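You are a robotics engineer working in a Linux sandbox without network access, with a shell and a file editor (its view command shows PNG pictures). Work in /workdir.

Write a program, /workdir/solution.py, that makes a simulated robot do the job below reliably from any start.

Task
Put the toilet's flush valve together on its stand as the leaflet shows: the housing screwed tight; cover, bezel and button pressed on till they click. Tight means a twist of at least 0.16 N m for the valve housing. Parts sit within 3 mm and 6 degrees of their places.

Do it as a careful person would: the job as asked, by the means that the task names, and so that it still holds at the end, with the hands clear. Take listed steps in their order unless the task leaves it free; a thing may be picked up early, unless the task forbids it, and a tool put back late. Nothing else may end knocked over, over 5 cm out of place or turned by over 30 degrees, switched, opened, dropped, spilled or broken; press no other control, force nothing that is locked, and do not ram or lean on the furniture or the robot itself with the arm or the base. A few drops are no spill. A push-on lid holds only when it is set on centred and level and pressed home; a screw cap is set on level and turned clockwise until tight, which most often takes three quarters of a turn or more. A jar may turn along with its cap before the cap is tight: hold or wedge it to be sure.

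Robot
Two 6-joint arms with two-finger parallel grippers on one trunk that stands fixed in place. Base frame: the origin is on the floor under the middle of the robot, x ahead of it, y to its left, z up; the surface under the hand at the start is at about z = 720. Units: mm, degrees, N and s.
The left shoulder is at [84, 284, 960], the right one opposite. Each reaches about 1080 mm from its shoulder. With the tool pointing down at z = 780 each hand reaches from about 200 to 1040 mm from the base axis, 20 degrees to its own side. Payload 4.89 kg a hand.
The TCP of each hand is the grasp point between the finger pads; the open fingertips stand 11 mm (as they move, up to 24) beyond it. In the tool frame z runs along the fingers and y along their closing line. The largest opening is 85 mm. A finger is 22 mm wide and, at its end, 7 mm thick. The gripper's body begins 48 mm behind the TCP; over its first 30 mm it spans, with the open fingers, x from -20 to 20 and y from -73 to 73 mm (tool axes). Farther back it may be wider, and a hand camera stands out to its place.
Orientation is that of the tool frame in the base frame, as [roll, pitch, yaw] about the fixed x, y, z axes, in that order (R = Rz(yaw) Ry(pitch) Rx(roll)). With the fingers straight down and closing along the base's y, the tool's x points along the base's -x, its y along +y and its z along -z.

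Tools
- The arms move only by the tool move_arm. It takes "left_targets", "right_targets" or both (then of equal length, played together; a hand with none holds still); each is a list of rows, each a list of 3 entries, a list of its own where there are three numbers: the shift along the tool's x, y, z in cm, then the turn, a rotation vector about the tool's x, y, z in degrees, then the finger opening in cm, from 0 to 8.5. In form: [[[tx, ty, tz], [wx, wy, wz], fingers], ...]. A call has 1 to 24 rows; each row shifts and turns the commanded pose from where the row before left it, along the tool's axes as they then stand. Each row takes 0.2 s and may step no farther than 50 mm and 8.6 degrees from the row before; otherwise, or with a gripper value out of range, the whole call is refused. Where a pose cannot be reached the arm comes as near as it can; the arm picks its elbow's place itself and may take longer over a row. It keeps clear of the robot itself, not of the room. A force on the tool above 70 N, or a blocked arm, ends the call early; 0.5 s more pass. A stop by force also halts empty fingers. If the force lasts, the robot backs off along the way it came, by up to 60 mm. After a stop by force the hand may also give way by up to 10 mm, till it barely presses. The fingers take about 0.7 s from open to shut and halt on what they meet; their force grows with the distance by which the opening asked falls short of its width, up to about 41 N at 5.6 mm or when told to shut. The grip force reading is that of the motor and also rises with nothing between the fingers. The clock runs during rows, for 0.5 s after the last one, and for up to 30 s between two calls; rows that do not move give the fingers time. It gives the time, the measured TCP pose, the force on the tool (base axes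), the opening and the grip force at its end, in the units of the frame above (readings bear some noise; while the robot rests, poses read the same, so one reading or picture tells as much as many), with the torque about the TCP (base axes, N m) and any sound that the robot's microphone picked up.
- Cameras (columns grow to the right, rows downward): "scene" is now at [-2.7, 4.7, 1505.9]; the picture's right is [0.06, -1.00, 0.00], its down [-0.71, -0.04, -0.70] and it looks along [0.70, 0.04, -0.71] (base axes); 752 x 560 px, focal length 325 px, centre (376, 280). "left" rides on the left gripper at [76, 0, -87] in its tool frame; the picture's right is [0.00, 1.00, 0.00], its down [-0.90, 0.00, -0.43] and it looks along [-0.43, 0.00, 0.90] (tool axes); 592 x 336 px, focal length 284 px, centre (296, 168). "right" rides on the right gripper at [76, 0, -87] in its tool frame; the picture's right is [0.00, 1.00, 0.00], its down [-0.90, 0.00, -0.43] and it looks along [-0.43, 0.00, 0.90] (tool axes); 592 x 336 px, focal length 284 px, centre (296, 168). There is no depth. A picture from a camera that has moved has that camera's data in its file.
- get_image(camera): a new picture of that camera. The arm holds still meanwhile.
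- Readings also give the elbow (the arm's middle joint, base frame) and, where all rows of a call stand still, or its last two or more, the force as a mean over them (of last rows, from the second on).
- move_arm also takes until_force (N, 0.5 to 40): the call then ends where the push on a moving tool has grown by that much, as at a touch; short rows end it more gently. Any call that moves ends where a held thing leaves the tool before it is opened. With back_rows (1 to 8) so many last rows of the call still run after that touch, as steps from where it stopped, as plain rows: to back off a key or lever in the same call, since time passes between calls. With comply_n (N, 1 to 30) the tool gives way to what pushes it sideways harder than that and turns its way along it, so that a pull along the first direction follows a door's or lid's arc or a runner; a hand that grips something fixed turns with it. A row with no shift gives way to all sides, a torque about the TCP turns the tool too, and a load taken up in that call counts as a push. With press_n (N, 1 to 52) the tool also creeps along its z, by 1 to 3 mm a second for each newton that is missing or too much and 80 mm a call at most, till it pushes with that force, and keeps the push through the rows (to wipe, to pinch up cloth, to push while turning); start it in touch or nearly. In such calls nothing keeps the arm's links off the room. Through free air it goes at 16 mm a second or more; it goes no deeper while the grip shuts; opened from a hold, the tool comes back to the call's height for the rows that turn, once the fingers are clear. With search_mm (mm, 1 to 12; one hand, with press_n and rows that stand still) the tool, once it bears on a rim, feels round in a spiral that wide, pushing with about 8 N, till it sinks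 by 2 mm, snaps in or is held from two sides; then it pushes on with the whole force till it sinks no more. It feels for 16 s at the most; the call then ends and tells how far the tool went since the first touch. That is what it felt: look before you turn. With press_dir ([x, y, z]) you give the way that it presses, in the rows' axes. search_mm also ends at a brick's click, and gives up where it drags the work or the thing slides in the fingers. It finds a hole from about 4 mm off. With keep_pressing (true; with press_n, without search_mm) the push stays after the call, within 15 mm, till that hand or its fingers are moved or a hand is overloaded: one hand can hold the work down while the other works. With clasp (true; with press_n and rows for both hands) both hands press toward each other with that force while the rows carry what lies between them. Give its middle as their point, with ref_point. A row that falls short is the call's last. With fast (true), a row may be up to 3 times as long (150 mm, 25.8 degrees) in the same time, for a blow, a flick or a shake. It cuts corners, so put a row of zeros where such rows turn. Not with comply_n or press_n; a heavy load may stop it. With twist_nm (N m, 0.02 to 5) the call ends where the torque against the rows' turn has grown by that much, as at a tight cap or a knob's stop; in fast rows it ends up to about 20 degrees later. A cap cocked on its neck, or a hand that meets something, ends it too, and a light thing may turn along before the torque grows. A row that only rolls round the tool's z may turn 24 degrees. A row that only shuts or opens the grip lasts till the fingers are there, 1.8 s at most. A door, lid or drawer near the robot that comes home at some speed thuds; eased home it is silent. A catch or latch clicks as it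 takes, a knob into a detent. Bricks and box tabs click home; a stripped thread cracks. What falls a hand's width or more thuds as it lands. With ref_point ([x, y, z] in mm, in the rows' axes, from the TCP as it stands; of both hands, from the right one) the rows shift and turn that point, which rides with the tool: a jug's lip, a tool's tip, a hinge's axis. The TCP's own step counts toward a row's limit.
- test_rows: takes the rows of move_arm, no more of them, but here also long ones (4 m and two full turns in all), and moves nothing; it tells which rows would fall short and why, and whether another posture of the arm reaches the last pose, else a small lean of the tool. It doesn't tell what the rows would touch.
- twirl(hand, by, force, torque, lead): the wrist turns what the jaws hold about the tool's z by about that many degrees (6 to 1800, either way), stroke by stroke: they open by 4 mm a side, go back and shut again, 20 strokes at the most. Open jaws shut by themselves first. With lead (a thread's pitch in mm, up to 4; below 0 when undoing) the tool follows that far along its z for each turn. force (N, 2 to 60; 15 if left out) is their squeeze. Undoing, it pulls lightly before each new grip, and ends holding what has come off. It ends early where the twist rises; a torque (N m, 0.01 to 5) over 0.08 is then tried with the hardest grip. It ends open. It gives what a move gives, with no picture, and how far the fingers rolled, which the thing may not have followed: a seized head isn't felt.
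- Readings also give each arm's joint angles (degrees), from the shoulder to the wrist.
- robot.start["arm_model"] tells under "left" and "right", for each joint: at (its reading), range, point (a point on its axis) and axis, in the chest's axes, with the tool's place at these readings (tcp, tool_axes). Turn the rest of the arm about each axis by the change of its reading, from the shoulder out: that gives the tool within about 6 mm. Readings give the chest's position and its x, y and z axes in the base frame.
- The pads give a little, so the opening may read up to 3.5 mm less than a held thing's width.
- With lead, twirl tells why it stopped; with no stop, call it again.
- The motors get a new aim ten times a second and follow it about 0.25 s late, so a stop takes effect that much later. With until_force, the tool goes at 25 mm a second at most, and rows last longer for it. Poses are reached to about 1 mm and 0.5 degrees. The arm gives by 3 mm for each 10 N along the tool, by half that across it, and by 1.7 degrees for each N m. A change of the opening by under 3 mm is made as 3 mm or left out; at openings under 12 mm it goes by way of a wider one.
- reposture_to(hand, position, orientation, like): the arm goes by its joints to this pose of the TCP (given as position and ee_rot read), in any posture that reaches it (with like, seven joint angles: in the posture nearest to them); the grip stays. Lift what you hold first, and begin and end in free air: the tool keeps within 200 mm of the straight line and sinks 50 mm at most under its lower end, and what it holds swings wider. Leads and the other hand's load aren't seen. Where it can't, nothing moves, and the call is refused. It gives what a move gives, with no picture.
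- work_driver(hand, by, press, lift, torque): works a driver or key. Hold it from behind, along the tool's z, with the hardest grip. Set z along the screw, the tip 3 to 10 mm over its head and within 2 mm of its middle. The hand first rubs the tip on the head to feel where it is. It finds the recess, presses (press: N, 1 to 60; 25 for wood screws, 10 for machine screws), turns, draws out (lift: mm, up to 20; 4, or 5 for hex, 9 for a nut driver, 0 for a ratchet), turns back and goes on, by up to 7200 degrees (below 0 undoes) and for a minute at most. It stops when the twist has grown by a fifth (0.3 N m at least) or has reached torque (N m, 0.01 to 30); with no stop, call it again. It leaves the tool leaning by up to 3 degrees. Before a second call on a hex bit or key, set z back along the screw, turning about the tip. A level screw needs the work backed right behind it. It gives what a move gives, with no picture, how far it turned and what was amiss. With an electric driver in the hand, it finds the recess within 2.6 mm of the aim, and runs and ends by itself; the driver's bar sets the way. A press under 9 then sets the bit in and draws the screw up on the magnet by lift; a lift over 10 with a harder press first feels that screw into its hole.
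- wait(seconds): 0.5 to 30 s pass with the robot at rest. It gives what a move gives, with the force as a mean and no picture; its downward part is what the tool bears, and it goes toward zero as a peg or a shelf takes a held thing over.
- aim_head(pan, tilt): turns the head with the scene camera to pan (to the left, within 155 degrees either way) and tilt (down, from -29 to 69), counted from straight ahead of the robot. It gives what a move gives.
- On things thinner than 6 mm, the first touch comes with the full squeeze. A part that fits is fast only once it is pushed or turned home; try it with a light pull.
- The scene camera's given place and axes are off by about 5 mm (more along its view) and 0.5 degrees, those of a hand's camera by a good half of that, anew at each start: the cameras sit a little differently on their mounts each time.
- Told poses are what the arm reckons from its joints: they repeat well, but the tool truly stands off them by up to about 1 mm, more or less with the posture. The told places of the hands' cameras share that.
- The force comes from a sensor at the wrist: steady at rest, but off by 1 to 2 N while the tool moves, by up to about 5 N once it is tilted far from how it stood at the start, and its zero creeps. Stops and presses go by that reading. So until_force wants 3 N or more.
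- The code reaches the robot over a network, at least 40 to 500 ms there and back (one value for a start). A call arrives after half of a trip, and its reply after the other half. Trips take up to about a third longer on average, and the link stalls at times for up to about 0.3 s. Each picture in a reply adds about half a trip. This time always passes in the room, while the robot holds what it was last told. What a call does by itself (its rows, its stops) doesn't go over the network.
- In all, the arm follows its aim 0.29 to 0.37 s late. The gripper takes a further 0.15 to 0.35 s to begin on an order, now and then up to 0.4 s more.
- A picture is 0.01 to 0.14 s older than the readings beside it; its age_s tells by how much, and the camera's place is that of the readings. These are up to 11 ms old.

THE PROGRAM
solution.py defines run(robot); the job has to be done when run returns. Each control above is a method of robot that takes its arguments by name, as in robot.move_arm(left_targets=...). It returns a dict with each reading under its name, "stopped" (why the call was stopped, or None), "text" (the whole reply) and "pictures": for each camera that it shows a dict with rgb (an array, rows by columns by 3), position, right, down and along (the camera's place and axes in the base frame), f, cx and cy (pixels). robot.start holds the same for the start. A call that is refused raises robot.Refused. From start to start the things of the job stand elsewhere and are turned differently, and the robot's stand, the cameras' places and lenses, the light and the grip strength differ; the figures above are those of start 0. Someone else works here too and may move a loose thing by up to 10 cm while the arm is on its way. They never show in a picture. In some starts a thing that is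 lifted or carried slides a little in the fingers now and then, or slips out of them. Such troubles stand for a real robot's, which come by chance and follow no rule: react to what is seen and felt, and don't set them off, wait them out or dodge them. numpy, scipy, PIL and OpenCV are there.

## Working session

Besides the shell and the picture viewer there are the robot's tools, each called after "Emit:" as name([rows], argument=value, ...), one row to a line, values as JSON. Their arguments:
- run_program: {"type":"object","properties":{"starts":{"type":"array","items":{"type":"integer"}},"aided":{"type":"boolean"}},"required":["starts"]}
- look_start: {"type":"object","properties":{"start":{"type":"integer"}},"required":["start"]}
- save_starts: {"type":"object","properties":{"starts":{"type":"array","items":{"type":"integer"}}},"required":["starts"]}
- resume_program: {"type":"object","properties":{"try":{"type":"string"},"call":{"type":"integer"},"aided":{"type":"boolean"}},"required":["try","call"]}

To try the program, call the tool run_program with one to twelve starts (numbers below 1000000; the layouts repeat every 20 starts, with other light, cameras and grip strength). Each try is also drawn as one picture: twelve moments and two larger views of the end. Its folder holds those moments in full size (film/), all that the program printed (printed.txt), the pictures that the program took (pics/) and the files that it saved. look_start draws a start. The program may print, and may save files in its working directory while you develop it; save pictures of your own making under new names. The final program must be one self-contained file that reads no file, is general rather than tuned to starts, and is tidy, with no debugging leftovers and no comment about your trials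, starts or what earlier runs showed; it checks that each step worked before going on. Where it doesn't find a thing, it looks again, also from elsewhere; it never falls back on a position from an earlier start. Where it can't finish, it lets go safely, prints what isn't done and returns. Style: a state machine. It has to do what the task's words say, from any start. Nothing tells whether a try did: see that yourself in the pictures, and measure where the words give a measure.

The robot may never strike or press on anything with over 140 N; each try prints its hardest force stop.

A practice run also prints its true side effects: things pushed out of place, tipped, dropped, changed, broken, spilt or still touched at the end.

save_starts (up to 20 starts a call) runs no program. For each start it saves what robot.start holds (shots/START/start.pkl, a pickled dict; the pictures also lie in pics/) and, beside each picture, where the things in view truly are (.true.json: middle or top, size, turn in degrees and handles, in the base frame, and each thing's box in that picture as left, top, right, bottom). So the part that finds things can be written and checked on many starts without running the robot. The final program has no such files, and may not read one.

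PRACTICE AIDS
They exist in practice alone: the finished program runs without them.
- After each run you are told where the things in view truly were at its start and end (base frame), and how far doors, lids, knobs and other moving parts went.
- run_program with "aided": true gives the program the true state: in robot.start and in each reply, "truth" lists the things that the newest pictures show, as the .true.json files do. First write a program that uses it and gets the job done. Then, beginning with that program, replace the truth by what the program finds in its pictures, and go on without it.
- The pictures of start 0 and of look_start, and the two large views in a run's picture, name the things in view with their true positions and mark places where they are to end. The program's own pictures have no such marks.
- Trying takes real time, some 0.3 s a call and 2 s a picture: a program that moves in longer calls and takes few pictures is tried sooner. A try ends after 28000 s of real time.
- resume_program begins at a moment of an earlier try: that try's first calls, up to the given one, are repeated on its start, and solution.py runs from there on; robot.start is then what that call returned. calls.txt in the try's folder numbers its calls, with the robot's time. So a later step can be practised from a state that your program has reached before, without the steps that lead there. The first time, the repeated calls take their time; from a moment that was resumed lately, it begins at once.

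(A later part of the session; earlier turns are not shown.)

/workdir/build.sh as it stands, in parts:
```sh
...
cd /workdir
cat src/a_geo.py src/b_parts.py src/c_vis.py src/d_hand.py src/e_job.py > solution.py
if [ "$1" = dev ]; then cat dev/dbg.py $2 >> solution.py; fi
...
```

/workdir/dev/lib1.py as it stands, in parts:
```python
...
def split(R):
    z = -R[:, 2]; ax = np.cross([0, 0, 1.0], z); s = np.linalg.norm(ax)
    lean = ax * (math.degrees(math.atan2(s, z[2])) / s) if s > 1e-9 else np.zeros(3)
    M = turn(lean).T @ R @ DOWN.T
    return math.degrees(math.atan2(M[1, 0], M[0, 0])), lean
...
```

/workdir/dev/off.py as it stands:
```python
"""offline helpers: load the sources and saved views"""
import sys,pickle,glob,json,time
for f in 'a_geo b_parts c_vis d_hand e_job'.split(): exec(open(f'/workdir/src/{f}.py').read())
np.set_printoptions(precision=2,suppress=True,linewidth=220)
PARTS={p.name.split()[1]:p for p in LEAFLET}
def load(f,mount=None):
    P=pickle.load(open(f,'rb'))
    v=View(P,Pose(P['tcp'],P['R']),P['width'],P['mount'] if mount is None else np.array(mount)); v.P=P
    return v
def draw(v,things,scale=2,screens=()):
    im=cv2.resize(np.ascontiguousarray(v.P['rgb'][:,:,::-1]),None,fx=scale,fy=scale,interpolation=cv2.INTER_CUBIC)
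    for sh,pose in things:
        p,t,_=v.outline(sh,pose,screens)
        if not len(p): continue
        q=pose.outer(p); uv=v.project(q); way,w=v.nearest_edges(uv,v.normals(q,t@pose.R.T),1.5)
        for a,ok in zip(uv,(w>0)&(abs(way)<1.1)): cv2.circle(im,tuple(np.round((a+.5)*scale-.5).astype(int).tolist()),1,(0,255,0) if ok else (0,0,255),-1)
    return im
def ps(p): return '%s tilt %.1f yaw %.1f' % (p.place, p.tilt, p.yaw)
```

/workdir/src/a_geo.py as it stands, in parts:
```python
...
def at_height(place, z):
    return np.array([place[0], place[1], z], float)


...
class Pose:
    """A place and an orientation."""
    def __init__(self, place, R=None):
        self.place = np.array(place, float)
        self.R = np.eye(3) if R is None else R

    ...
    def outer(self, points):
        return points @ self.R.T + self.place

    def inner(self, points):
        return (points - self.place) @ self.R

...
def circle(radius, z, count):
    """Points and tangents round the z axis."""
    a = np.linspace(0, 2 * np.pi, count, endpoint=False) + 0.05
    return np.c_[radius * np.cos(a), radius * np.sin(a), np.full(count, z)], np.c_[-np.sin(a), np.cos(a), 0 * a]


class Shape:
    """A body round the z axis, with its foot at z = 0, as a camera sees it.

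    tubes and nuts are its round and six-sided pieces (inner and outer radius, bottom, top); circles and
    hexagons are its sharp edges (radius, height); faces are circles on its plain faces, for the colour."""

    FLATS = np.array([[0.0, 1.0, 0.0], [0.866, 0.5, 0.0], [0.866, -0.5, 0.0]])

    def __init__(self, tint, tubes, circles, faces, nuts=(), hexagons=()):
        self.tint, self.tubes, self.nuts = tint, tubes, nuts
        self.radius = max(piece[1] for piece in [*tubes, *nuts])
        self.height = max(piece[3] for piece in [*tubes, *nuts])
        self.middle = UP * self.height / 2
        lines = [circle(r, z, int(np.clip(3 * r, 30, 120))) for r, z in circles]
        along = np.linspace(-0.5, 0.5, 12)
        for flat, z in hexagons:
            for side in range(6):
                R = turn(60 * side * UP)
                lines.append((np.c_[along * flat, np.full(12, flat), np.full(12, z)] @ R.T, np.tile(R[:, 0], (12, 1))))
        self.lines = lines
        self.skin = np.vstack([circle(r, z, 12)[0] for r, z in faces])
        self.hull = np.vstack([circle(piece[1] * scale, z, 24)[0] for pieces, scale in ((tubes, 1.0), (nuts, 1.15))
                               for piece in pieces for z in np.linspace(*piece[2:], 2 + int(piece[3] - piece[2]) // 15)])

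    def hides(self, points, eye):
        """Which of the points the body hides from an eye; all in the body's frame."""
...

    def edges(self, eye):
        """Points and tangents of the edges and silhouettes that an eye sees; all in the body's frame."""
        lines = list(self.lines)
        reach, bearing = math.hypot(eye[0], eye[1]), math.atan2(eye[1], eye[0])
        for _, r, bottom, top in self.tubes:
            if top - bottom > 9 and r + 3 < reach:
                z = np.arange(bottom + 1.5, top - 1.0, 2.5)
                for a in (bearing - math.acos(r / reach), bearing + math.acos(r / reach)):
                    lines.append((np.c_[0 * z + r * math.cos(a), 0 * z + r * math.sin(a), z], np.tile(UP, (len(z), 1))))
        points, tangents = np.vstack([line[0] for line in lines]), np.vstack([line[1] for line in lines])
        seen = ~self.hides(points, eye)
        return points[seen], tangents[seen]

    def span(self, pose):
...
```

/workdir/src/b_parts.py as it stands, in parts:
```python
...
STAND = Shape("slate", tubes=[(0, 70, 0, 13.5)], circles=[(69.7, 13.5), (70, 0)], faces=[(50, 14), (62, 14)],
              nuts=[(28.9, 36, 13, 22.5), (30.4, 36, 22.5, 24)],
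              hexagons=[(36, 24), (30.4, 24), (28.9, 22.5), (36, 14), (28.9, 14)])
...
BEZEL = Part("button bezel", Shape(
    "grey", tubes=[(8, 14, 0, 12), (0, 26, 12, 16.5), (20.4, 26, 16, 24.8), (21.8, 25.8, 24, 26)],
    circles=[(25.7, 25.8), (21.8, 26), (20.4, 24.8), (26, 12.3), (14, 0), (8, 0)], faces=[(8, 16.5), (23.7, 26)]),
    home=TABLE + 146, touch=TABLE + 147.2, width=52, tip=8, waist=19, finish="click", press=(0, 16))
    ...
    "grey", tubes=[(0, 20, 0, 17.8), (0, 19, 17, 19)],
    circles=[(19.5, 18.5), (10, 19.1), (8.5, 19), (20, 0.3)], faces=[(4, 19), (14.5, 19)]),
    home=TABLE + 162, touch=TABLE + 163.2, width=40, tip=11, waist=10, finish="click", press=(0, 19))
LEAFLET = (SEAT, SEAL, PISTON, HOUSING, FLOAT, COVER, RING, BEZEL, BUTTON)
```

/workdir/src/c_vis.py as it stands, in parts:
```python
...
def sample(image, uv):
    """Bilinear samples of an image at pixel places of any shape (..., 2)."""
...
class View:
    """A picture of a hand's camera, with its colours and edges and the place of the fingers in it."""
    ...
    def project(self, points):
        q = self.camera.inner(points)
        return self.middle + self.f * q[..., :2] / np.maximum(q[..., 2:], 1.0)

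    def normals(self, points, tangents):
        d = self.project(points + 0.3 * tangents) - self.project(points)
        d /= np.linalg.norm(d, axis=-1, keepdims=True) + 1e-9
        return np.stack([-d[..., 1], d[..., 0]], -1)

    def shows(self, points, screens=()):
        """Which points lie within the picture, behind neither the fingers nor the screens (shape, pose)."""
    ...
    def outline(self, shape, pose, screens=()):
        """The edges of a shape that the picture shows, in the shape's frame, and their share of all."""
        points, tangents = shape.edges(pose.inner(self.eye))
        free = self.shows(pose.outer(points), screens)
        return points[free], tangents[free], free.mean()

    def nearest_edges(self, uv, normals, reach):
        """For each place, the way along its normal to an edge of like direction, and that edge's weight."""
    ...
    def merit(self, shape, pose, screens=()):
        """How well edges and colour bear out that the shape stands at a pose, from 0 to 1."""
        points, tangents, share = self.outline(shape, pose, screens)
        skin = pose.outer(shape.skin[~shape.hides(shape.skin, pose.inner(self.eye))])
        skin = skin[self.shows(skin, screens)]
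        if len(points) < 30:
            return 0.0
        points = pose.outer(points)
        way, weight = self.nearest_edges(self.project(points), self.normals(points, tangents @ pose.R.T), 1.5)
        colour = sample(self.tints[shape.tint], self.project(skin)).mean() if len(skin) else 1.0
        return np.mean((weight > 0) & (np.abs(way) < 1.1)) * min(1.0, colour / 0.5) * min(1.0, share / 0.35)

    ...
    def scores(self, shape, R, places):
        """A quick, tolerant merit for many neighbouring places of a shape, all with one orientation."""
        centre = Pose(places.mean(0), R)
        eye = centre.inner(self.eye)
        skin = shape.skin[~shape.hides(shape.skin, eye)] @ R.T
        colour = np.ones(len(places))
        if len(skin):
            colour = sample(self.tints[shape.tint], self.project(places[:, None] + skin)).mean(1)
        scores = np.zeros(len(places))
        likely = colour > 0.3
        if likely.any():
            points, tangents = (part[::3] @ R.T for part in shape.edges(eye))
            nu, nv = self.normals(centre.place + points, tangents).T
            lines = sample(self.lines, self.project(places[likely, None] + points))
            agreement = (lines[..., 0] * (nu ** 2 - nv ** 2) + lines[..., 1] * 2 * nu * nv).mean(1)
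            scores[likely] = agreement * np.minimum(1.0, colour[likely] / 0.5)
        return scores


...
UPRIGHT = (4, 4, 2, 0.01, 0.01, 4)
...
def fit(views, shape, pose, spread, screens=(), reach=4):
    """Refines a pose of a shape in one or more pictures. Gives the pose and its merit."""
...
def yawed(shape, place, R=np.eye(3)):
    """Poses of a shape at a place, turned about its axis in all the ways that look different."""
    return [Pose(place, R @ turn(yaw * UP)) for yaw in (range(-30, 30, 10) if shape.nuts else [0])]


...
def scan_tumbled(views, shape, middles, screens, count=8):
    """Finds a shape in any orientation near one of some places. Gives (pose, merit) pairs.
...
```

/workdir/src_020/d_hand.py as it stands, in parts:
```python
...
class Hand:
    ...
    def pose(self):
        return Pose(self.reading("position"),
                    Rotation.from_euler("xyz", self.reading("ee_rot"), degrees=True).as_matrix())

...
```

```bash
cd /workdir && ls runs/024_start15 | grep -E 'bezel|button' | head -60; ls runs/024_start1 | grep -E 'bezel|button' | head -60; cat dev/lg.sh dev/t4.py dev/mont.py; grep -n -E 'bezel' runs/024_start15/log.txt | head -40
```

```text
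v104_seek_bezel.pkl
v105_sight_bezel.pkl
v106_grip_bezel.pkl
v107_examine_bezel.pkl
v108_examine_bezel.pkl
v109_examine_bezel.pkl
v110_seek_bezel.pkl
v111_seek_bezel.pkl
v112_seek_bezel.pkl
v113_examine_bezel.pkl
v114_examine_bezel.pkl
v115_examine_bezel.pkl
v116_examine_bezel.pkl
v117_examine_bezel.pkl
v118_examine_bezel.pkl
v119_seek_bezel.pkl
v120_seek_bezel.pkl
v121_examine_bezel.pkl
v122_examine_bezel.pkl
v123_examine_bezel.pkl
v124_examine_bezel.pkl
v125_examine_bezel.pkl
v126_examine_bezel.pkl
v127_examine_bezel.pkl
v128_examine_bezel.pkl
v129_examine_bezel.pkl
v130_seek_bezel.pkl
v131_examine_bezel.pkl
v132_examine_bezel.pkl
v133_examine_bezel.pkl
v134_seek_bezel.pkl
v135_examine_bezel.pkl
v136_examine_bezel.pkl
v137_examine_bezel.pkl
v138_examine_bezel.pkl
v139_examine_bezel.pkl
v140_examine_bezel.pkl
v141_seek_bezel.pkl
v142_examine_bezel.pkl
v143_examine_bezel.pkl
v144_examine_bezel.pkl
v145_seek_bezel.pkl
v146_examine_bezel.pkl
v147_examine_bezel.pkl
v148_examine_bezel.pkl
v149_examine_bezel.pkl
v150_examine_bezel.pkl
v151_examine_bezel.pkl
v152_examine_bezel.pkl
v153_examine_bezel.pkl
v154_examine_bezel.pkl
v155_seek_bezel.pkl
v156_examine_bezel.pkl
v157_examine_bezel.pkl
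v158_examine_bezel.pkl
v159_seek_bezel.pkl
v160_seek_bezel.pkl
v161_seek_bezel.pkl
v162_examine_bezel.pkl
v163_examine_bezel.pkl
v110_seek_bezel.pkl
v111_sight_bezel.pkl
v112_grip_bezel.pkl
v113_examine_bezel.pkl
v114_examine_bezel.pkl
v115_examine_bezel.pkl
v116_seek_bezel.pkl
v117_examine_bezel.pkl
v118_examine_bezel.pkl
v119_examine_bezel.pkl
v120_grip_bezel.pkl
v121_carry_bezel.pkl
v122_check_bezel.pkl
v123_seek_button.pkl
v124_sight_button.pkl
v125_grip_button.pkl
v126_examine_button.pkl
v127_examine_button.pkl
v128_examine_button.pkl
v129_seek_button.pkl
v130_seek_button.pkl
v131_seek_button.pkl
v132_examine_button.pkl
v133_examine_button.pkl
v134_examine_button.pkl
v135_examine_button.pkl
v136_examine_button.pkl
v137_examine_button.pkl
v138_examine_button.pkl
v139_examine_button.pkl
v140_examine_button.pkl
v141_seek_button.pkl
v142_examine_button.pkl
v143_examine_button.pkl
v144_examine_button.pkl
v145_seek_button.pkl
v146_examine_button.pkl
v147_examine_button.pkl
v148_examine_button.pkl
v149_examine_button.pkl
v150_examine_button.pkl
v151_examine_button.pkl
v152_seek_button.pkl
v153_examine_button.pkl
v154_examine_button.pkl
v155_examine_button.pkl
v156_examine_button.pkl
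v157_examine_button.pkl
v158_examine_button.pkl
v159_seek_button.pkl
v160_examine_button.pkl
v161_examine_button.pkl
v162_examine_button.pkl
v163_examine_button.pkl
v164_examine_button.pkl
v165_examine_button.pkl
v166_seek_button.pkl
v167_examine_button.pkl
v168_examine_button.pkl
v169_examine_button.pkl
#!/bin/bash
sed -e 's/| stand TRUE.*//' -e 's/lean \[[^]]*\] //' -e 's/  */ /g' -e 's/e on the tool changed by as much as was asked/TOUCH/' -e "s/{'until_force': /{uf/" -e 's/\.0\b//g' -e 's/Tz -\?0.0[012] //' $1/log.txt | cut -c1-${2:-190}
exec(open('/workdir/dev/off.py').read())
from multiprocessing import Pool
def truth(v,n):
    t=[x for k,x in v.P['truth'].items() if k.split()[-1]==n]; return t[0] if t else None
def known(v,n):
    out=[]
    for k,t in v.P['truth'].items():
        m=k.split()[-1]
        if m in PARTS and m!=n and t.get('tilt',0)<5:
            sh=PARTS[m].shape; out.append((sh,Pose(np.array(t['centre'])-sh.middle)))
    return out
def far(f):
    v=load(f); n=f.split('_')[-1][:-4]; t=truth(v,n); sh=PARTS[n].shape
    if not t: return ''
    c=np.array(t['centre']); th=known(v,n); t0=time.process_time()
    seeds=v.patches(sh,th)[:6]
    d=[int(np.linalg.norm(v.project(s)-v.project(c))) for s in seeds]
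    o='%-34s vis %d tilt %3d seeds px %s'%(f[9:],v.shows(c),t['tilt'],d)
    for s in seeds[:3]:
        F=scan_tumbled([v],sh,[s],th)
        if F: p,m=F[0]; o+=' | %.2f t%3.0f d%3.0f'%(m,p.tilt,np.linalg.norm(p.outer(sh.middle)-c))
    return o+' %.1fs'%(time.process_time()-t0)
def near(f):
    k=int(f.split('/')[-1][1:4]); r=f.rsplit('/',1)[0]
    fs=[g for j in (1,2,3) for g in glob.glob('%s/v%03d_near*'%(r,k+j))]
    if len(fs)<3: return ''
    vs=[load(g) for g in fs]; n=f.split('_')[-1][:-4]; t=truth(vs[0],n); sh=PARTS[n].shape
    c=np.array(t['centre']); th=known(vs[0],n); t0=time.process_time()
    if c[2]<700: return ''
    F=scan_tumbled(vs,sh,[c+[4,-5,6]],th)
    o='%-34s tilt %3d'%(f[9:],t['tilt']); last=[]
    for p,m in F:
        if any(abs(p.tilt-q)<10 for q in last): continue
        last.append(p.tilt); o+=' | %.2f t%5.1f %s'%(m,p.tilt,(p.outer(sh.middle)-c).round(1))
        if len(last)==3: break
    return o+' %.1fs'%(time.process_time()-t0)
if __name__=='__main__':
    cv2.setNumThreads(1)
    fs=sorted(f for r in sys.argv[2:] for f in glob.glob(r+'/v*_far_*.pkl'))
    with Pool(2) as P:
        for o in P.map(far if sys.argv[1]=='far' else near,fs):
            if o: print(o)
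import sys,pickle,numpy as np,cv2
def load(f):
    if f.endswith('.pkl'): return pickle.load(open(f,'rb'))['rgb'][:,:,::-1]
    return cv2.imread(f)
def mont(files,out,cols=3,scale=1.0,rot=False,crop=None):
    ims=[]
    for f in files:
        im=load(f)
        if crop: im=im[crop[1]:crop[3],crop[0]:crop[2]]
        if rot: im=im[::-1,::-1]
        im=cv2.resize(np.ascontiguousarray(im),None,fx=scale,fy=scale,interpolation=cv2.INTER_CUBIC)
        cv2.putText(im,f.split('/')[-1][:-4],(3,12),0,0.45,(0,255,255),1)
        ims.append(im)
    h=max(i.shape[0] for i in ims);w=max(i.shape[1] for i in ims)
    rows=(len(ims)+cols-1)//cols
    W=np.zeros((rows*h,cols*w,3),np.uint8)
    for k,i in enumerate(ims): W[(k//cols)*h:(k//cols)*h+i.shape[0],(k%cols)*w:(k%cols)*w+i.shape[1]]=i
    cv2.imwrite(out,W)
if __name__=='__main__':
    import argparse
    a=argparse.ArgumentParser();a.add_argument('files',nargs='+');a.add_argument('-o',default='/workdir/pics/m.jpg');a.add_argument('-c',type=int,default=3);a.add_argument('-s',type=float,default=1);a.add_argument('-r',action='store_true');a.add_argument('--crop',type=int,nargs=4)
    a=a.parse_args();mont(a.files,a.o,a.c,a.s,a.r,a.crop)
15:      stock cover [ 610. -314.  728.] 0.89; float [727. 242. 728.] 0.86; piston [ 737. -190.  731.] 0.86; ring [621. 242. 728.] 0.84; seal [620. 141. 737.] 0.78; button [ 673. -245.  729.] 0.78; seat [725. 140. 729.] 0.78; housing [ 737. -312.  729.] 0.77; bezel [ 610. -185.  729.] 0.76
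29:      stock ring [620. 242. 728.] 0.85; float [726. 243. 728.] 0.84; piston [ 737. -190.  732.] 0.81; bezel [ 611. -187.  728.] 0.78; seal [619. 140. 738.] 0.77; cover [ 611. -315.  728.] 0.75; housing [ 738. -313.  730.] 0.72; seat [724. 140. 730.] 0.67
105:      stock seal [621. 140. 736.] 0.87; float [728. 241. 727.] 0.76; bezel [ 611. -186.  729.] 0.64
443:      stock cover [ 611. -313.  728.] 0.95; button [ 675. -246.  729.] 0.81; bezel [ 611. -185.  729.] 0.72
590:SEEK button bezel
593:   PIC v104_seek_bezel TRUE [611.0, -186.0, 742.0] yaw -90.0 tilt 0 z [729.0, 755.0] | stand TRUE [635.0, -30.0, 732.0] yaw -90.0 til
595:      stock button [ 675. -245.  729.] 0.75; bezel [ 610. -185.  730.] 0.72
596:SIGHT button bezel
599:   PIC v105_sight_bezel TRUE [611.0, -186.0, 742.0] yaw -90.0 tilt 0 z [729.0, 755.0] | stand TRUE [635.0, -30.0, 732.0] yaw -90.0 til
602:GRIP button bezel
607:   PIC v106_grip_bezel TRUE [611.0, -185.0, 742.0] yaw -90.0 tilt 0 z [729.0, 755.0] | stand TRUE [635.0, -30.0, 732.0] yaw -90.0 til
608:SET_DOWN button bezel
614:EXAMINE button bezel
616:   PIC v107_examine_bezel TRUE [458.0, -138.0, 746.0] yaw 180.0 tilt 90 z [717.0, 775.0] | stand TRUE [635.0, -30.0, 732.0] yaw -90.0 til
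618:   PIC v108_examine_bezel TRUE [458.0, -138.0, 746.0] yaw 180.0 tilt 90 z [717.0, 775.0] | stand TRUE [635.0, -30.0, 732.0] yaw -90.0 til
620:   PIC v109_examine_bezel TRUE [458.0, -138.0, 746.0] yaw 180.0 tilt 90 z [717.0, 775.0] | stand TRUE [635.0, -30.0, 732.0] yaw -90.0 til
622:SEEK button bezel
624:   PIC v110_seek_bezel TRUE [458.0, -138.0, 746.0] yaw 180.0 tilt 90 z [717.0, 775.0] | stand TRUE [635.0, -30.0, 732.0] yaw -90.0 til
629:   PIC v111_seek_bezel TRUE [458.0, -138.0, 746.0] yaw 180.0 tilt 90 z [717.0, 775.0] | stand TRUE [635.0, -30.0, 732.0] yaw -90.0 til
636:   PIC v112_seek_bezel TRUE [458.0, -138.0, 746.0] yaw 180.0 tilt 90 z [717.0, 775.0] | stand TRUE [635.0, -30.0, 732.0] yaw -90.0 til
643:EXAMINE button bezel
645:   PIC v113_examine_bezel TRUE [458.0, -138.0, 746.0] yaw 180.0 tilt 90 z [717.0, 775.0] | stand TRUE [635.0, -30.0, 732.0] yaw -90.0 til
647:   PIC v114_examine_bezel TRUE [458.0, -138.0, 746.0] yaw 180.0 tilt 90 z [717.0, 775.0] | stand TRUE [635.0, -30.0, 732.0] yaw -90.0 til
649:   PIC v115_examine_bezel TRUE [458.0, -138.0, 746.0] yaw 180.0 tilt 90 z [717.0, 775.0] | stand TRUE [635.0, -30.0, 732.0] yaw -90.0 til
651:EXAMINE button bezel
653:   PIC v116_examine_bezel TRUE [458.0, -138.0, 746.0] yaw 180.0 tilt 90 z [717.0, 775.0] | stand TRUE [635.0, -30.0, 732.0] yaw -90.0 til
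655:   PIC v117_examine_bezel TRUE [458.0, -138.0, 746.0] yaw 180.0 tilt 90 z [717.0, 775.0] | stand TRUE [635.0, -30.0, 732.0] yaw -90.0 til
657:   PIC v118_examine_bezel TRUE [458.0, -138.0, 746.0] yaw 180.0 tilt 90 z [717.0, 775.0] | stand TRUE [635.0, -30.0, 732.0] yaw -90.0 til
659:SEEK button bezel
661:   PIC v119_seek_bezel TRUE [458.0, -138.0, 746.0] yaw 180.0 tilt 90 z [717.0, 775.0] | stand TRUE [635.0, -30.0, 732.0] yaw -90.0 til
667:   PIC v120_seek_bezel TRUE [458.0, -138.0, 746.0] yaw 180.0 tilt 90 z [717.0, 775.0] | stand TRUE [635.0, -30.0, 732.0] yaw -90.0 til
674:EXAMINE button bezel
676:   PIC v121_examine_bezel TRUE [458.0, -138.0, 746.0] yaw 180.0 tilt 90 z [717.0, 775.0] | stand TRUE [635.0, -30.0, 732.0] yaw -90.0 til
678:   PIC v122_examine_bezel TRUE [458.0, -138.0, 746.0] yaw 180.0 tilt 90 z [717.0, 775.0] | stand TRUE [635.0, -30.0, 732.0] yaw -90.0 til
680:   PIC v123_examine_bezel TRUE [458.0, -138.0, 746.0] yaw 180.0 tilt 90 z [717.0, 775.0] | stand TRUE [635.0, -30.0, 732.0] yaw -90.0 til
682:EXAMINE button bezel
684:   PIC v124_examine_bezel TRUE [458.0, -138.0, 746.0] yaw 180.0 tilt 90 z [717.0, 775.0] | stand TRUE [635.0, -30.0, 732.0] yaw -90.0 til
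686:   PIC v125_examine_bezel TRUE [458.0, -138.0, 746.0] yaw 180.0 tilt 90 z [717.0, 775.0] | stand TRUE [635.0, -30.0, 732.0] yaw -90.0 til
688:   PIC v126_examine_bezel TRUE [458.0, -138.0, 746.0] yaw 180.0 tilt 90 z [717.0, 775.0] | stand TRUE [635.0, -30.0, 732.0] yaw -90.0 til
690:EXAMINE button bezel
```

```bash
cd /workdir && export OMP_NUM_THREADS=1 OPENBLAS_NUM_THREADS=1 && cat > dev/t5.py <<'EOF'
exec(open('/workdir/dev/off.py').read())
rows=[]
for r,k,n in (('runs/024_start15',107,'bezel'),('runs/024_start1',126,'button'),('runs/024_start15',113,'bezel')):
    fs=[glob.glob('%s/v%03d*'%(r,k+j))[0] for j in range(3)]
    vs=[load(f) for f in fs]; sh=PARTS[n].shape
    t=[x for kk,x in vs[0].P['truth'].items() if kk.split()[-1]==n]
    c=np.array(t[0]['centre']) if t else None
    if k==113: c=None
    if c is None: c=vs[0].tool.place*[1,1,0]+[0,0,745]
    F=scan_tumbled(vs,sh,[c],[])
    p,m=F[0]; print(r,n,c,p.outer(sh.middle),p.tilt,m,[v.merit(sh,p) for v in vs])
    row=[]
    for v in vs:
        pts,tg,share=v.outline(sh,p); sk=p.outer(sh.skin[~sh.hides(sh.skin,p.inner(v.eye))]); sk=sk[v.shows(sk)]
        print('  ',len(pts),share,len(sk),sample(v.tints[sh.tint],v.project(sk)).mean() if len(sk) else None)
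        u=(v.project(p.outer(sh.middle))*3).astype(int)
        for th in ([],[(sh,p)]):
            im=cv2.copyMakeBorder(draw(v,th,3),200,200,200,200,0)
            row.append(im[u[1]+200-165:u[1]+200+165,u[0]+200-165:u[0]+200+165])
    rows.append(np.hstack(row))
cv2.imwrite('pics/m.jpg',np.vstack(rows))
EOF
python3 dev/t5.py
```

```text
runs/024_start15 bezel [ 458. -138.  746.] [ 458.45 -137.54  746.25] 91.31912773403802 0.4953024423532695 [np.float64(0.42105263157894735), np.float64(0.6041805381774903), np.float64(0.4606741573033708)]
   133 1.0 6 0.78125
   250 1.0 18 0.46050346
   178 1.0 0 None
runs/024_start1 button [467. -54. 740.] [466.23 -54.5  739.45] 91.28955775522995 0.4319384319384319 [np.float64(0.5584415584415584), np.float64(0.7373737373737373), np.float64(0.0)]
   77 1.0 0 None
   99 1.0 0 None
   163 1.0 24 0.0
runs/024_start15 bezel [ 360.  -142.7  745. ] [ 360.89 -164.01  736.94] 97.4652635244869 0.46016136417716513 [np.float64(0.08702956692826364), np.float64(0.6713615023474179), np.float64(0.622093023255814)]
   248 1.0 12 0.29166666
   213 1.0 12 0.96761066
   172 1.0 12 0.9889323
```

View /workdir/pics/m.jpg

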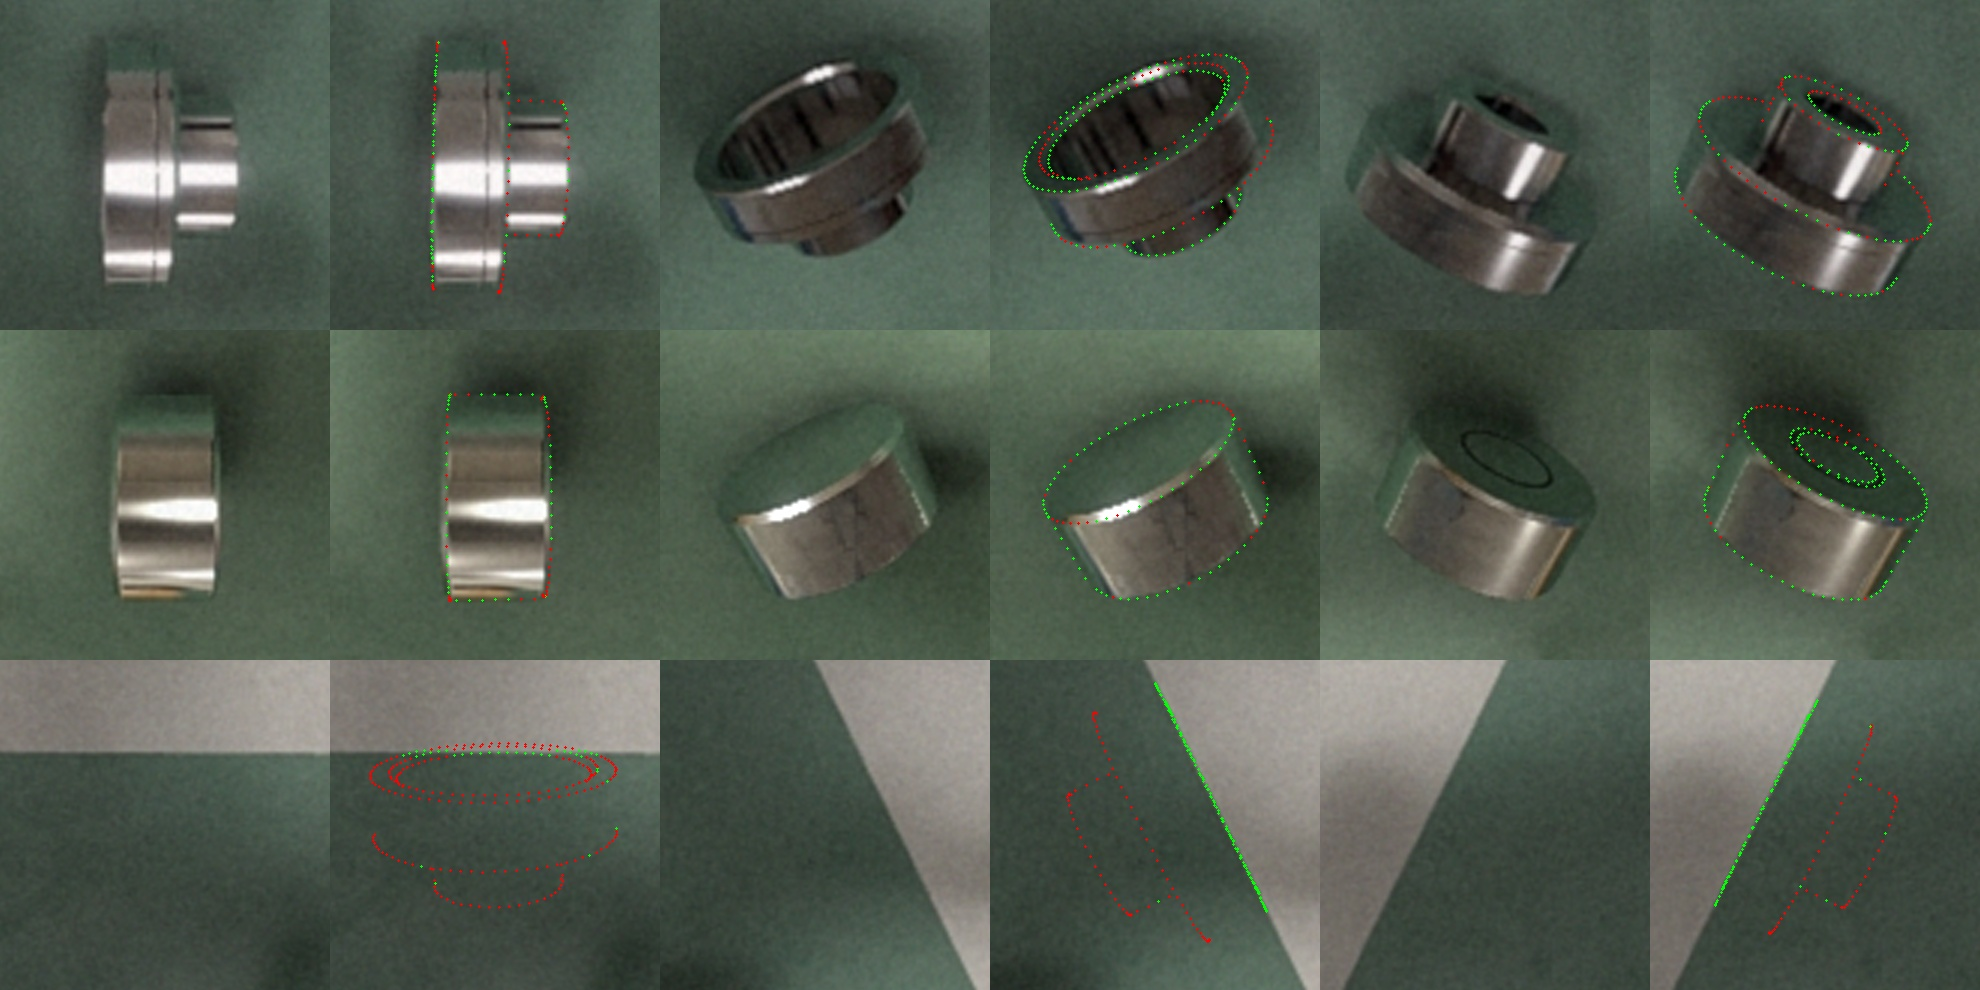

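```bash
cd /workdir && export OMP_NUM_THREADS=1 OPENBLAS_NUM_THREADS=1 && cat > dev/t6.py <<'EOF'
exec(open('/workdir/dev/off.py').read())
# profile (r,z) resampling of lying parts, seen square on
out=[]
for r,k,n in (('runs/024_start15',107,'bezel'),('runs/024_start1',126,'button')):
    fs=[glob.glob('%s/v%03d*'%(r,k+j))[0] for j in range(3)]
    vs=[load(f) for f in fs]; sh=PARTS[n].shape
    c=np.array([x for kk,x in vs[0].P['truth'].items() if kk.split()[-1]==n][0]['centre'])
    p,m=scan_tumbled(vs,sh,[c],[])[0]
    for v in vs:
        u=v.project(p.outer(sh.middle)); S=7
        M=np.array([[S,0,330-S*u[0]],[0,S,330-S*u[1]]],float)
        im=cv2.warpAffine(np.ascontiguousarray(v.P['rgb'][:,:,::-1]),M,(660,660),flags=cv2.INTER_CUBIC)
        im=(255*(im/255.)**0.65).astype(np.uint8)
        pts,t,_=v.outline(sh,p); q=p.outer(pts); uv=v.project(q); way,w=v.nearest_edges(uv,v.normals(q,t@p.R.T),1.5)
        for a,ok in zip(uv,(w>0)&(abs(way)<1.1)): cv2.circle(im,tuple(np.round(M@[*a,1]).astype(int).tolist()),2,(0,255,0) if ok else (0,0,255),-1)
        out.append(im)
cv2.imwrite('pics/m.jpg',np.vstack([np.hstack(out[:3]),np.hstack(out[3:])]))
EOF
python3 dev/t6.py
```

```text
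(no output)
```

View /workdir/pics/m.jpg

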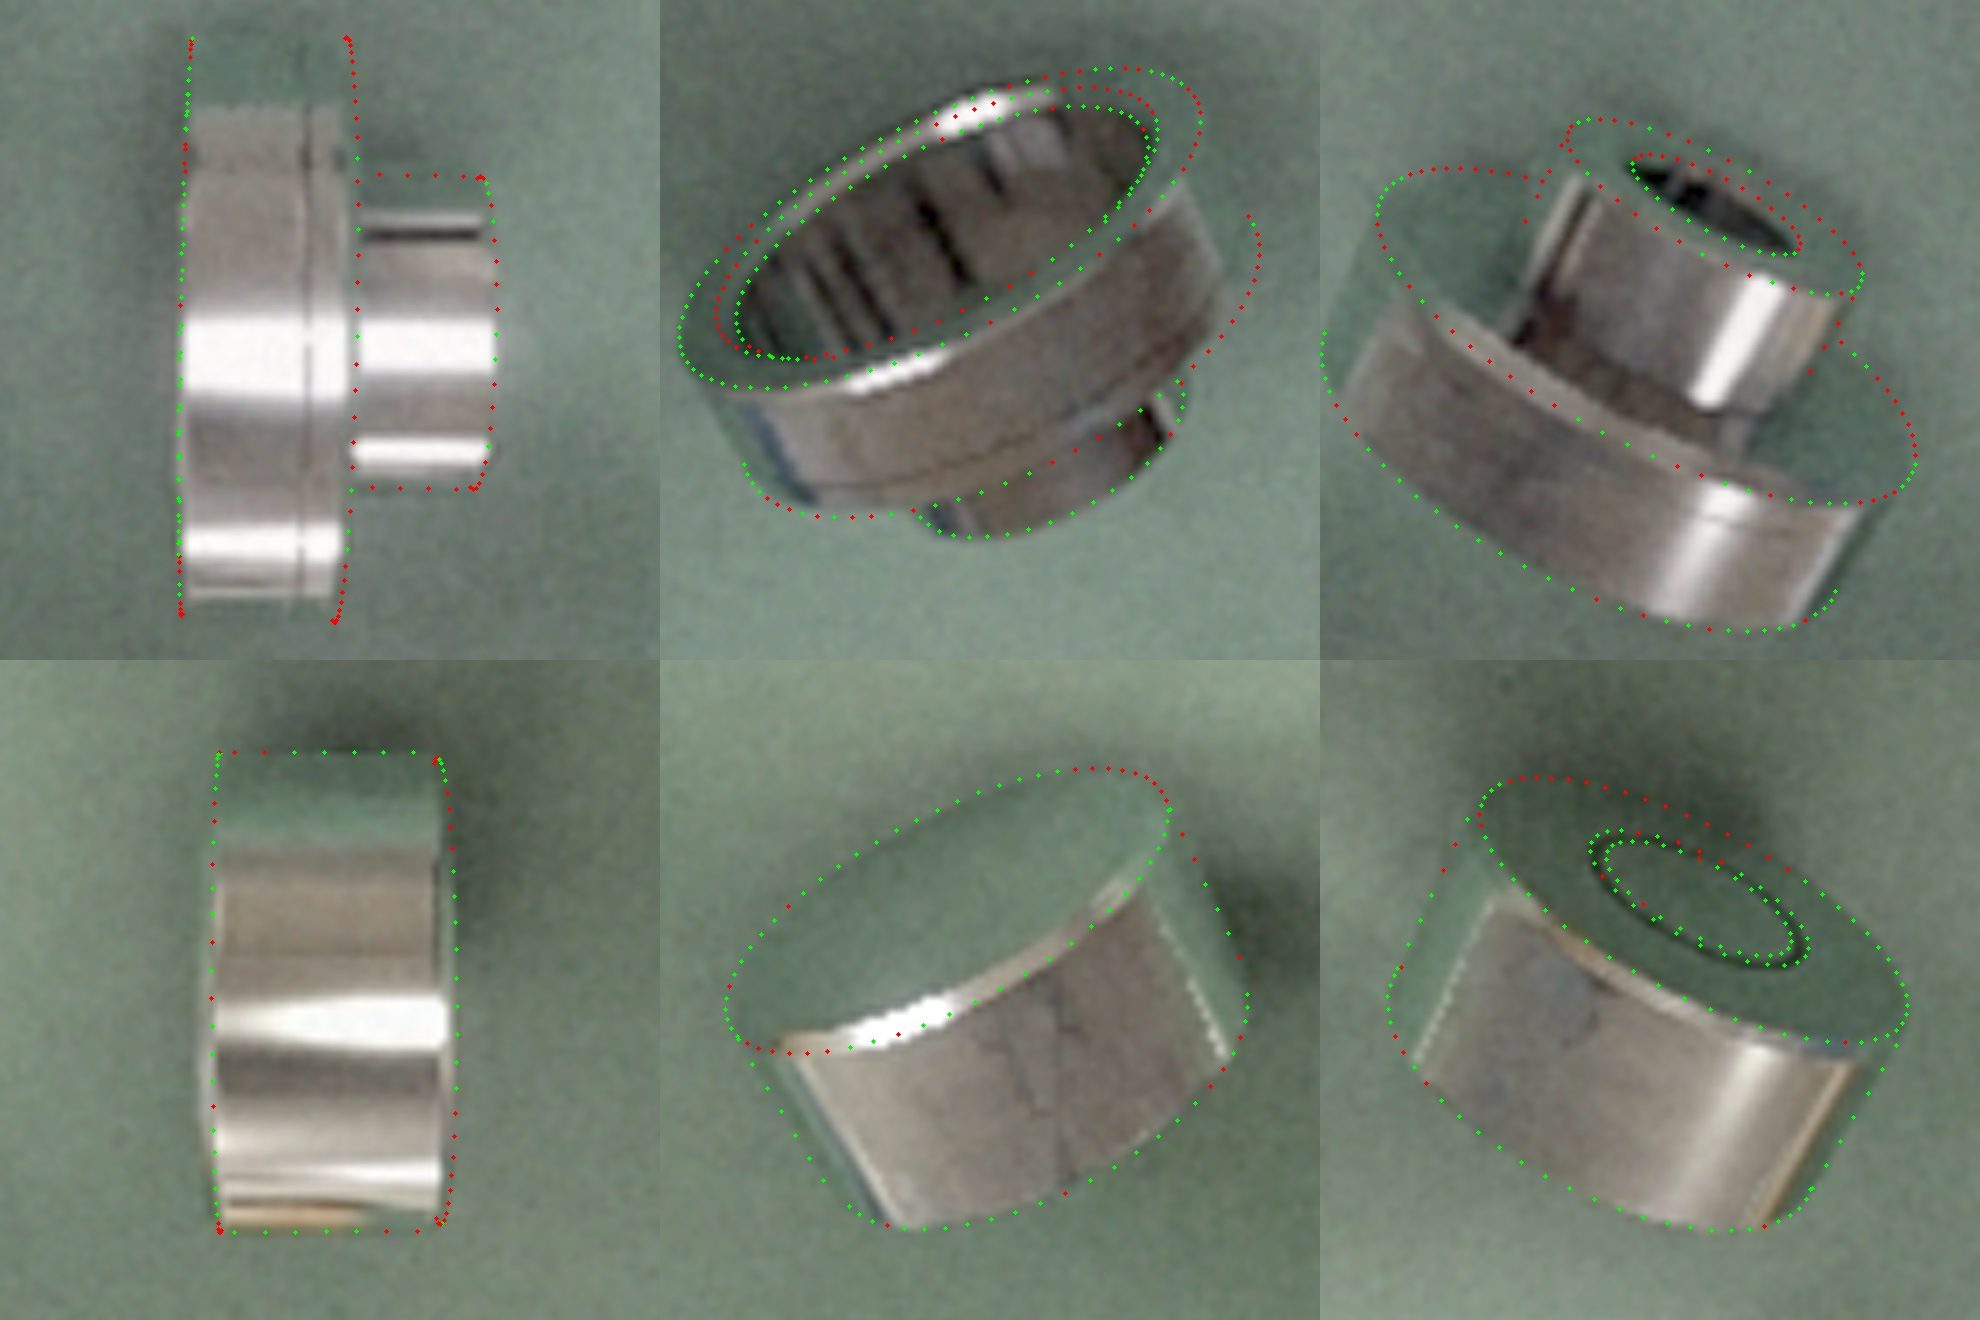

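```bash
cd /workdir && export OMP_NUM_THREADS=1 OPENBLAS_NUM_THREADS=1 && rm -rf src_024 && cp -r src src_024 && python3 - <<'EOF'
import re
def sub(f,a,b):
    s=open(f).read(); assert s.count(a)==1,(f,a,s.count(a)); open(f,'w').write(s.replace(a,b))
A='src/a_geo.py'
sub(A,'''    hexagons are its sharp edges (radius, height); faces are circles on its plain faces, for the colour."""
''','''    hexagons are its sharp edges (radius, height); faces are circles on its plain faces, for the colour.
    Chrome mirrors the bench towards its outline, so its circles for the colour lie inside the body."""
''')
sub(A,'''    def __init__(self, tint, tubes, circles, faces, nuts=(), hexagons=()):
        self.tint, self.tubes, self.nuts = tint, tubes, nuts
''','''    def __init__(self, tint, tubes, circles, faces, nuts=(), hexagons=(), chrome=False):
        self.tint, self.tubes, self.nuts, self.chrome = tint, tubes, nuts, chrome
''')
sub(A,'''        self.skin = np.vstack([circle(r, z, 12)[0] for r, z in faces])
''','''        self.faces = np.vstack([circle(r, z, 12)[0] for r, z in faces])
''')
sub(A,'''    def edges(self, eye):
        """Points and tangents of the edges and silhouettes that an eye sees; all in the body's frame."""
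''','''    def skin(self, eye):
        """Points at which an eye sees the body's colour; all in the body's frame."""
        return self.faces if self.chrome else self.faces[~self.hides(self.faces, eye)]

    def edges(self, eye):
        """Points and tangents of the edges and silhouettes that an eye sees; all in the body's frame.

        Edges that fall on one another count once."""
''')
sub(A,'''        seen = ~self.hides(points, eye)
        return points[seen], tangents[seen]
''','''        seen = np.flatnonzero(~self.hides(points, eye))
        rays = points[seen] - eye
        cells = np.round(rays / np.linalg.norm(rays, axis=1, keepdims=True) * np.linalg.norm(eye - self.middle) / 2)
        seen = np.sort(seen[np.unique(cells @ (1, 1e3, 1e6), return_index=True)[1]])
        return points[seen], tangents[seen]
''')
C='src/c_vis.py'
sub(C,"skin = pose.outer(shape.skin[~shape.hides(shape.skin, pose.inner(self.eye))])","skin = pose.outer(shape.skin(pose.inner(self.eye)))")
sub(C,"skin = shape.skin[~shape.hides(shape.skin, eye)] @ R.T","skin = shape.skin(eye) @ R.T")
B='src/b_parts.py'
sub(B,'''    "grey", tubes=[(8, 14, 0, 12), (0, 26, 12, 16.5), (20.4, 26, 16, 24.8), (21.8, 25.8, 24, 26)],
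    circles=[(25.7, 25.8), (21.8, 26), (20.4, 24.8), (26, 12.3), (14, 0), (8, 0)], faces=[(8, 16.5), (23.7, 26)]),''',
'''    "grey", tubes=[(7.6, 14, 0, 13), (0, 26, 13, 16.5), (20.4, 26, 16, 24.8), (21.8, 25.8, 24, 26)],
    circles=[(25.7, 25.8), (21.8, 26), (20.4, 24.8), (26, 13), (13.8, 0.5), (7.6, 0.2)],
    faces=[(8, 16.5), (14, 20)], chrome=True),''')
sub(B,"circles=[(19.5, 18.5), (10, 19.1), (8.5, 19), (20, 0.3)], faces=[(4, 19), (14.5, 19)]),","circles=[(19.5, 18.5), (10, 19.1), (8.5, 19), (19.8, 0.3)], faces=[(4, 10), (11, 10)], chrome=True),")
EOF
sed -i 's/sk=p.outer(sh.skin\[~sh.hides(sh.skin,p.inner(v.eye))\])/sk=p.outer(sh.skin(p.inner(v.eye)))/' dev/t5.py; python3 dev/t5.py
cat > dev/t7.py <<'EOF'
# merit at the true upright pose, per state and part, for a source directory
import sys,pickle,glob,collections
src=sys.argv[1]
for f in 'a_geo b_parts c_vis d_hand e_job'.split(): exec(open(f'/workdir/{src}/{f}.py').read())
PARTS={p.name.split()[1]:p for p in LEAFLET}
cv2.setNumThreads(1)
res=collections.defaultdict(list)
for f in sorted(g for r in sys.argv[2:] for g in glob.glob(r+'/v*.pkl')):
    st,n=f[:-4].split('_')[-2:]
    if st not in('seek','sight','check','carry','grip') or n not in PARTS: continue
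    P=pickle.load(open(f,'rb')); v=View(P,Pose(P['tcp'],P['R']),P['width'],P['mount'])
    t=[x for k,x in P['truth'].items() if k.split()[-1]==n]
    if not t or t[0]['tilt']>2: continue
    part=PARTS[n]; sh=part.shape; c=np.array(t[0]['centre'])
    s=Pose(*P['stand']); scr=[(STAND,s)]+[(p.shape,Pose(at_height(s.place,p.home),s.R)) for p in LEAFLET[:P['fitted']]]
    g=max(yawed(sh,c-sh.middle),key=lambda q:v.merit(sh,q,scr))
    p,m=fit([v],sh,g,UPRIGHT,scr)
    res[st,n].append((m,*(p.outer(sh.middle)-c),len(v.outline(sh,p,scr)[0])))
for st in ('seek','sight','grip','carry','check'):
    print(st,' '.join('%s %.2f/%.2f n%d e%.2f|'%(n,a[:,0].min(),np.median(a[:,0]),a[:,4].min(),np.hypot(a[:,1],a[:,2]).mean()) for n in PARTS if len(a:=np.array(res[st,n]))))
EOF
ls runs | tail -40 | tr '\n' ' '
```

```text
runs/024_start15 bezel [ 458. -138.  746.] [ 458.37 -137.46  746.08] 91.28912060725945 0.6088831268606549 [np.float64(0.5641025641025641), np.float64(0.6292134831460674), np.float64(0.6333333333333333)]
   78 1.0 24 1.0
   178 1.0 24 0.7703044
   120 1.0 24 0.7352702
runs/024_start1 button [467. -54. 740.] [466.28 -54.55 739.47] 91.39793641235686 0.692775656954428 [np.float64(0.6037735849056604), np.float64(0.7590361445783133), np.float64(0.7155172413793104)]
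   53 1.0 24 1.0
   83 1.0 24 0.837972
   116 1.0 24 0.64908856
runs/024_start15 bezel [ 360.  -142.7  745. ] [ 333.29 -165.15  749.84] 82.60807652383 0.3202464530907983 [np.float64(0.1485148514851485), np.float64(0.4146341463414634), np.float64(0.39759036144578314)]
   101 1.0 24 0.7083333
   82 1.0 24 1.0
   83 1.0 24 1.0
004_start6 005_start0 006_start0 007_start0 008_start0 009_start0 010_start0 011_start2 012_start0 013_start0 014_start0 015_start0 016_start0 016_start5 017_start0 018_start1 018_start2 019_start1 019_start2 020_start10 020_start11 020_start12 020_start13 020_start14 020_start3 020_start4 020_start5 020_start6 020_start7 020_start8 020_start9 021_start11 022_start10 022_start14 022_start3 022_start5 023_start1 023_start15 024_start1 024_start15 
```

```bash
cd /workdir && export OMP_NUM_THREADS=1 OPENBLAS_NUM_THREADS=1 && (python3 dev/t7.py src_024 runs/020* > /tmp/a.txt 2>&1 & python3 dev/t7.py src runs/020* > /tmp/b.txt 2>&1; wait); cat /tmp/a.txt; echo; cat /tmp/b.txt
```

```text
seek seat 0.65/0.76 n354 e1.06| seal 0.90/0.94 n176 e0.75| piston 0.00/0.82 n0 e0.66| housing 0.78/0.86 n373 e0.99| float 0.76/0.81 n205 e0.79| cover 0.00/0.92 n0 e0.81| ring 0.88/0.96 n180 e0.79| bezel 0.67/0.74 n238 e0.79| button 0.85/0.89 n160 e0.76|
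sight 
grip seat 0.67/0.79 n309 e0.76| seal 0.79/0.95 n106 e0.83| piston 0.76/0.83 n203 e0.65| housing 0.82/0.89 n328 e0.62| float 0.78/0.84 n164 e0.73| cover 0.82/0.90 n183 e0.58| ring 0.72/0.83 n150 e0.68| bezel 0.64/0.81 n221 e0.89| button 0.73/0.79 n144 e0.57|
carry seat 0.60/0.73 n308 e0.85| seal 0.84/0.89 n105 e0.69| piston 0.73/0.81 n202 e0.82| housing 0.80/0.85 n337 e0.48| float 0.78/0.83 n179 e0.90| cover 0.74/0.81 n183 e0.72| ring 0.72/0.83 n152 e0.98| bezel 0.61/0.74 n218 e1.27| button 0.76/0.78 n140 e0.63|
check seat 0.72/0.76 n329 e0.59| seal 0.79/0.87 n142 e0.78| piston 0.81/0.85 n258 e1.05| housing 0.75/0.77 n304 e1.02| float 0.77/0.84 n123 e0.79| cover 0.93/0.93 n159 e0.44| ring 0.80/0.86 n135 e0.81| bezel 0.76/0.87 n233 e0.80| button 0.49/0.67 n132 e0.78|

seek seat 0.61/0.74 n302 e1.07| seal 0.88/0.93 n137 e0.65| piston 0.00/0.83 n0 e0.68| housing 0.78/0.85 n321 e1.03| float 0.74/0.80 n170 e0.83| cover 0.00/0.96 n0 e0.80| ring 0.87/0.96 n139 e0.79| bezel 0.67/0.73 n211 e0.83| button 0.83/0.88 n131 e0.88|
sight 
grip seat 0.65/0.79 n261 e0.74| seal 0.80/0.95 n84 e0.83| piston 0.76/0.83 n135 e0.72| housing 0.82/0.90 n299 e0.63| float 0.78/0.85 n142 e0.73| cover 0.84/0.92 n158 e0.61| ring 0.72/0.85 n129 e0.70| bezel 0.68/0.83 n190 e0.75| button 0.71/0.79 n117 e0.60|
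carry seat 0.60/0.72 n256 e0.84| seal 0.86/0.89 n87 e0.72| piston 0.70/0.81 n133 e0.98| housing 0.78/0.86 n297 e0.47| float 0.76/0.82 n151 e0.90| cover 0.76/0.81 n158 e0.72| ring 0.74/0.85 n130 e1.00| bezel 0.65/0.78 n180 e1.19| button 0.75/0.79 n119 e0.61|
check seat 0.71/0.76 n280 e0.57| seal 0.80/0.89 n126 e0.81| piston 0.83/0.86 n161 e1.00| housing 0.74/0.75 n254 e1.02| float 0.78/0.85 n100 e0.79| cover 0.91/0.93 n134 e0.42| ring 0.84/0.89 n105 e0.80| bezel 0.76/0.87 n207 e0.78| button 0.56/0.69 n112 e0.75|
```

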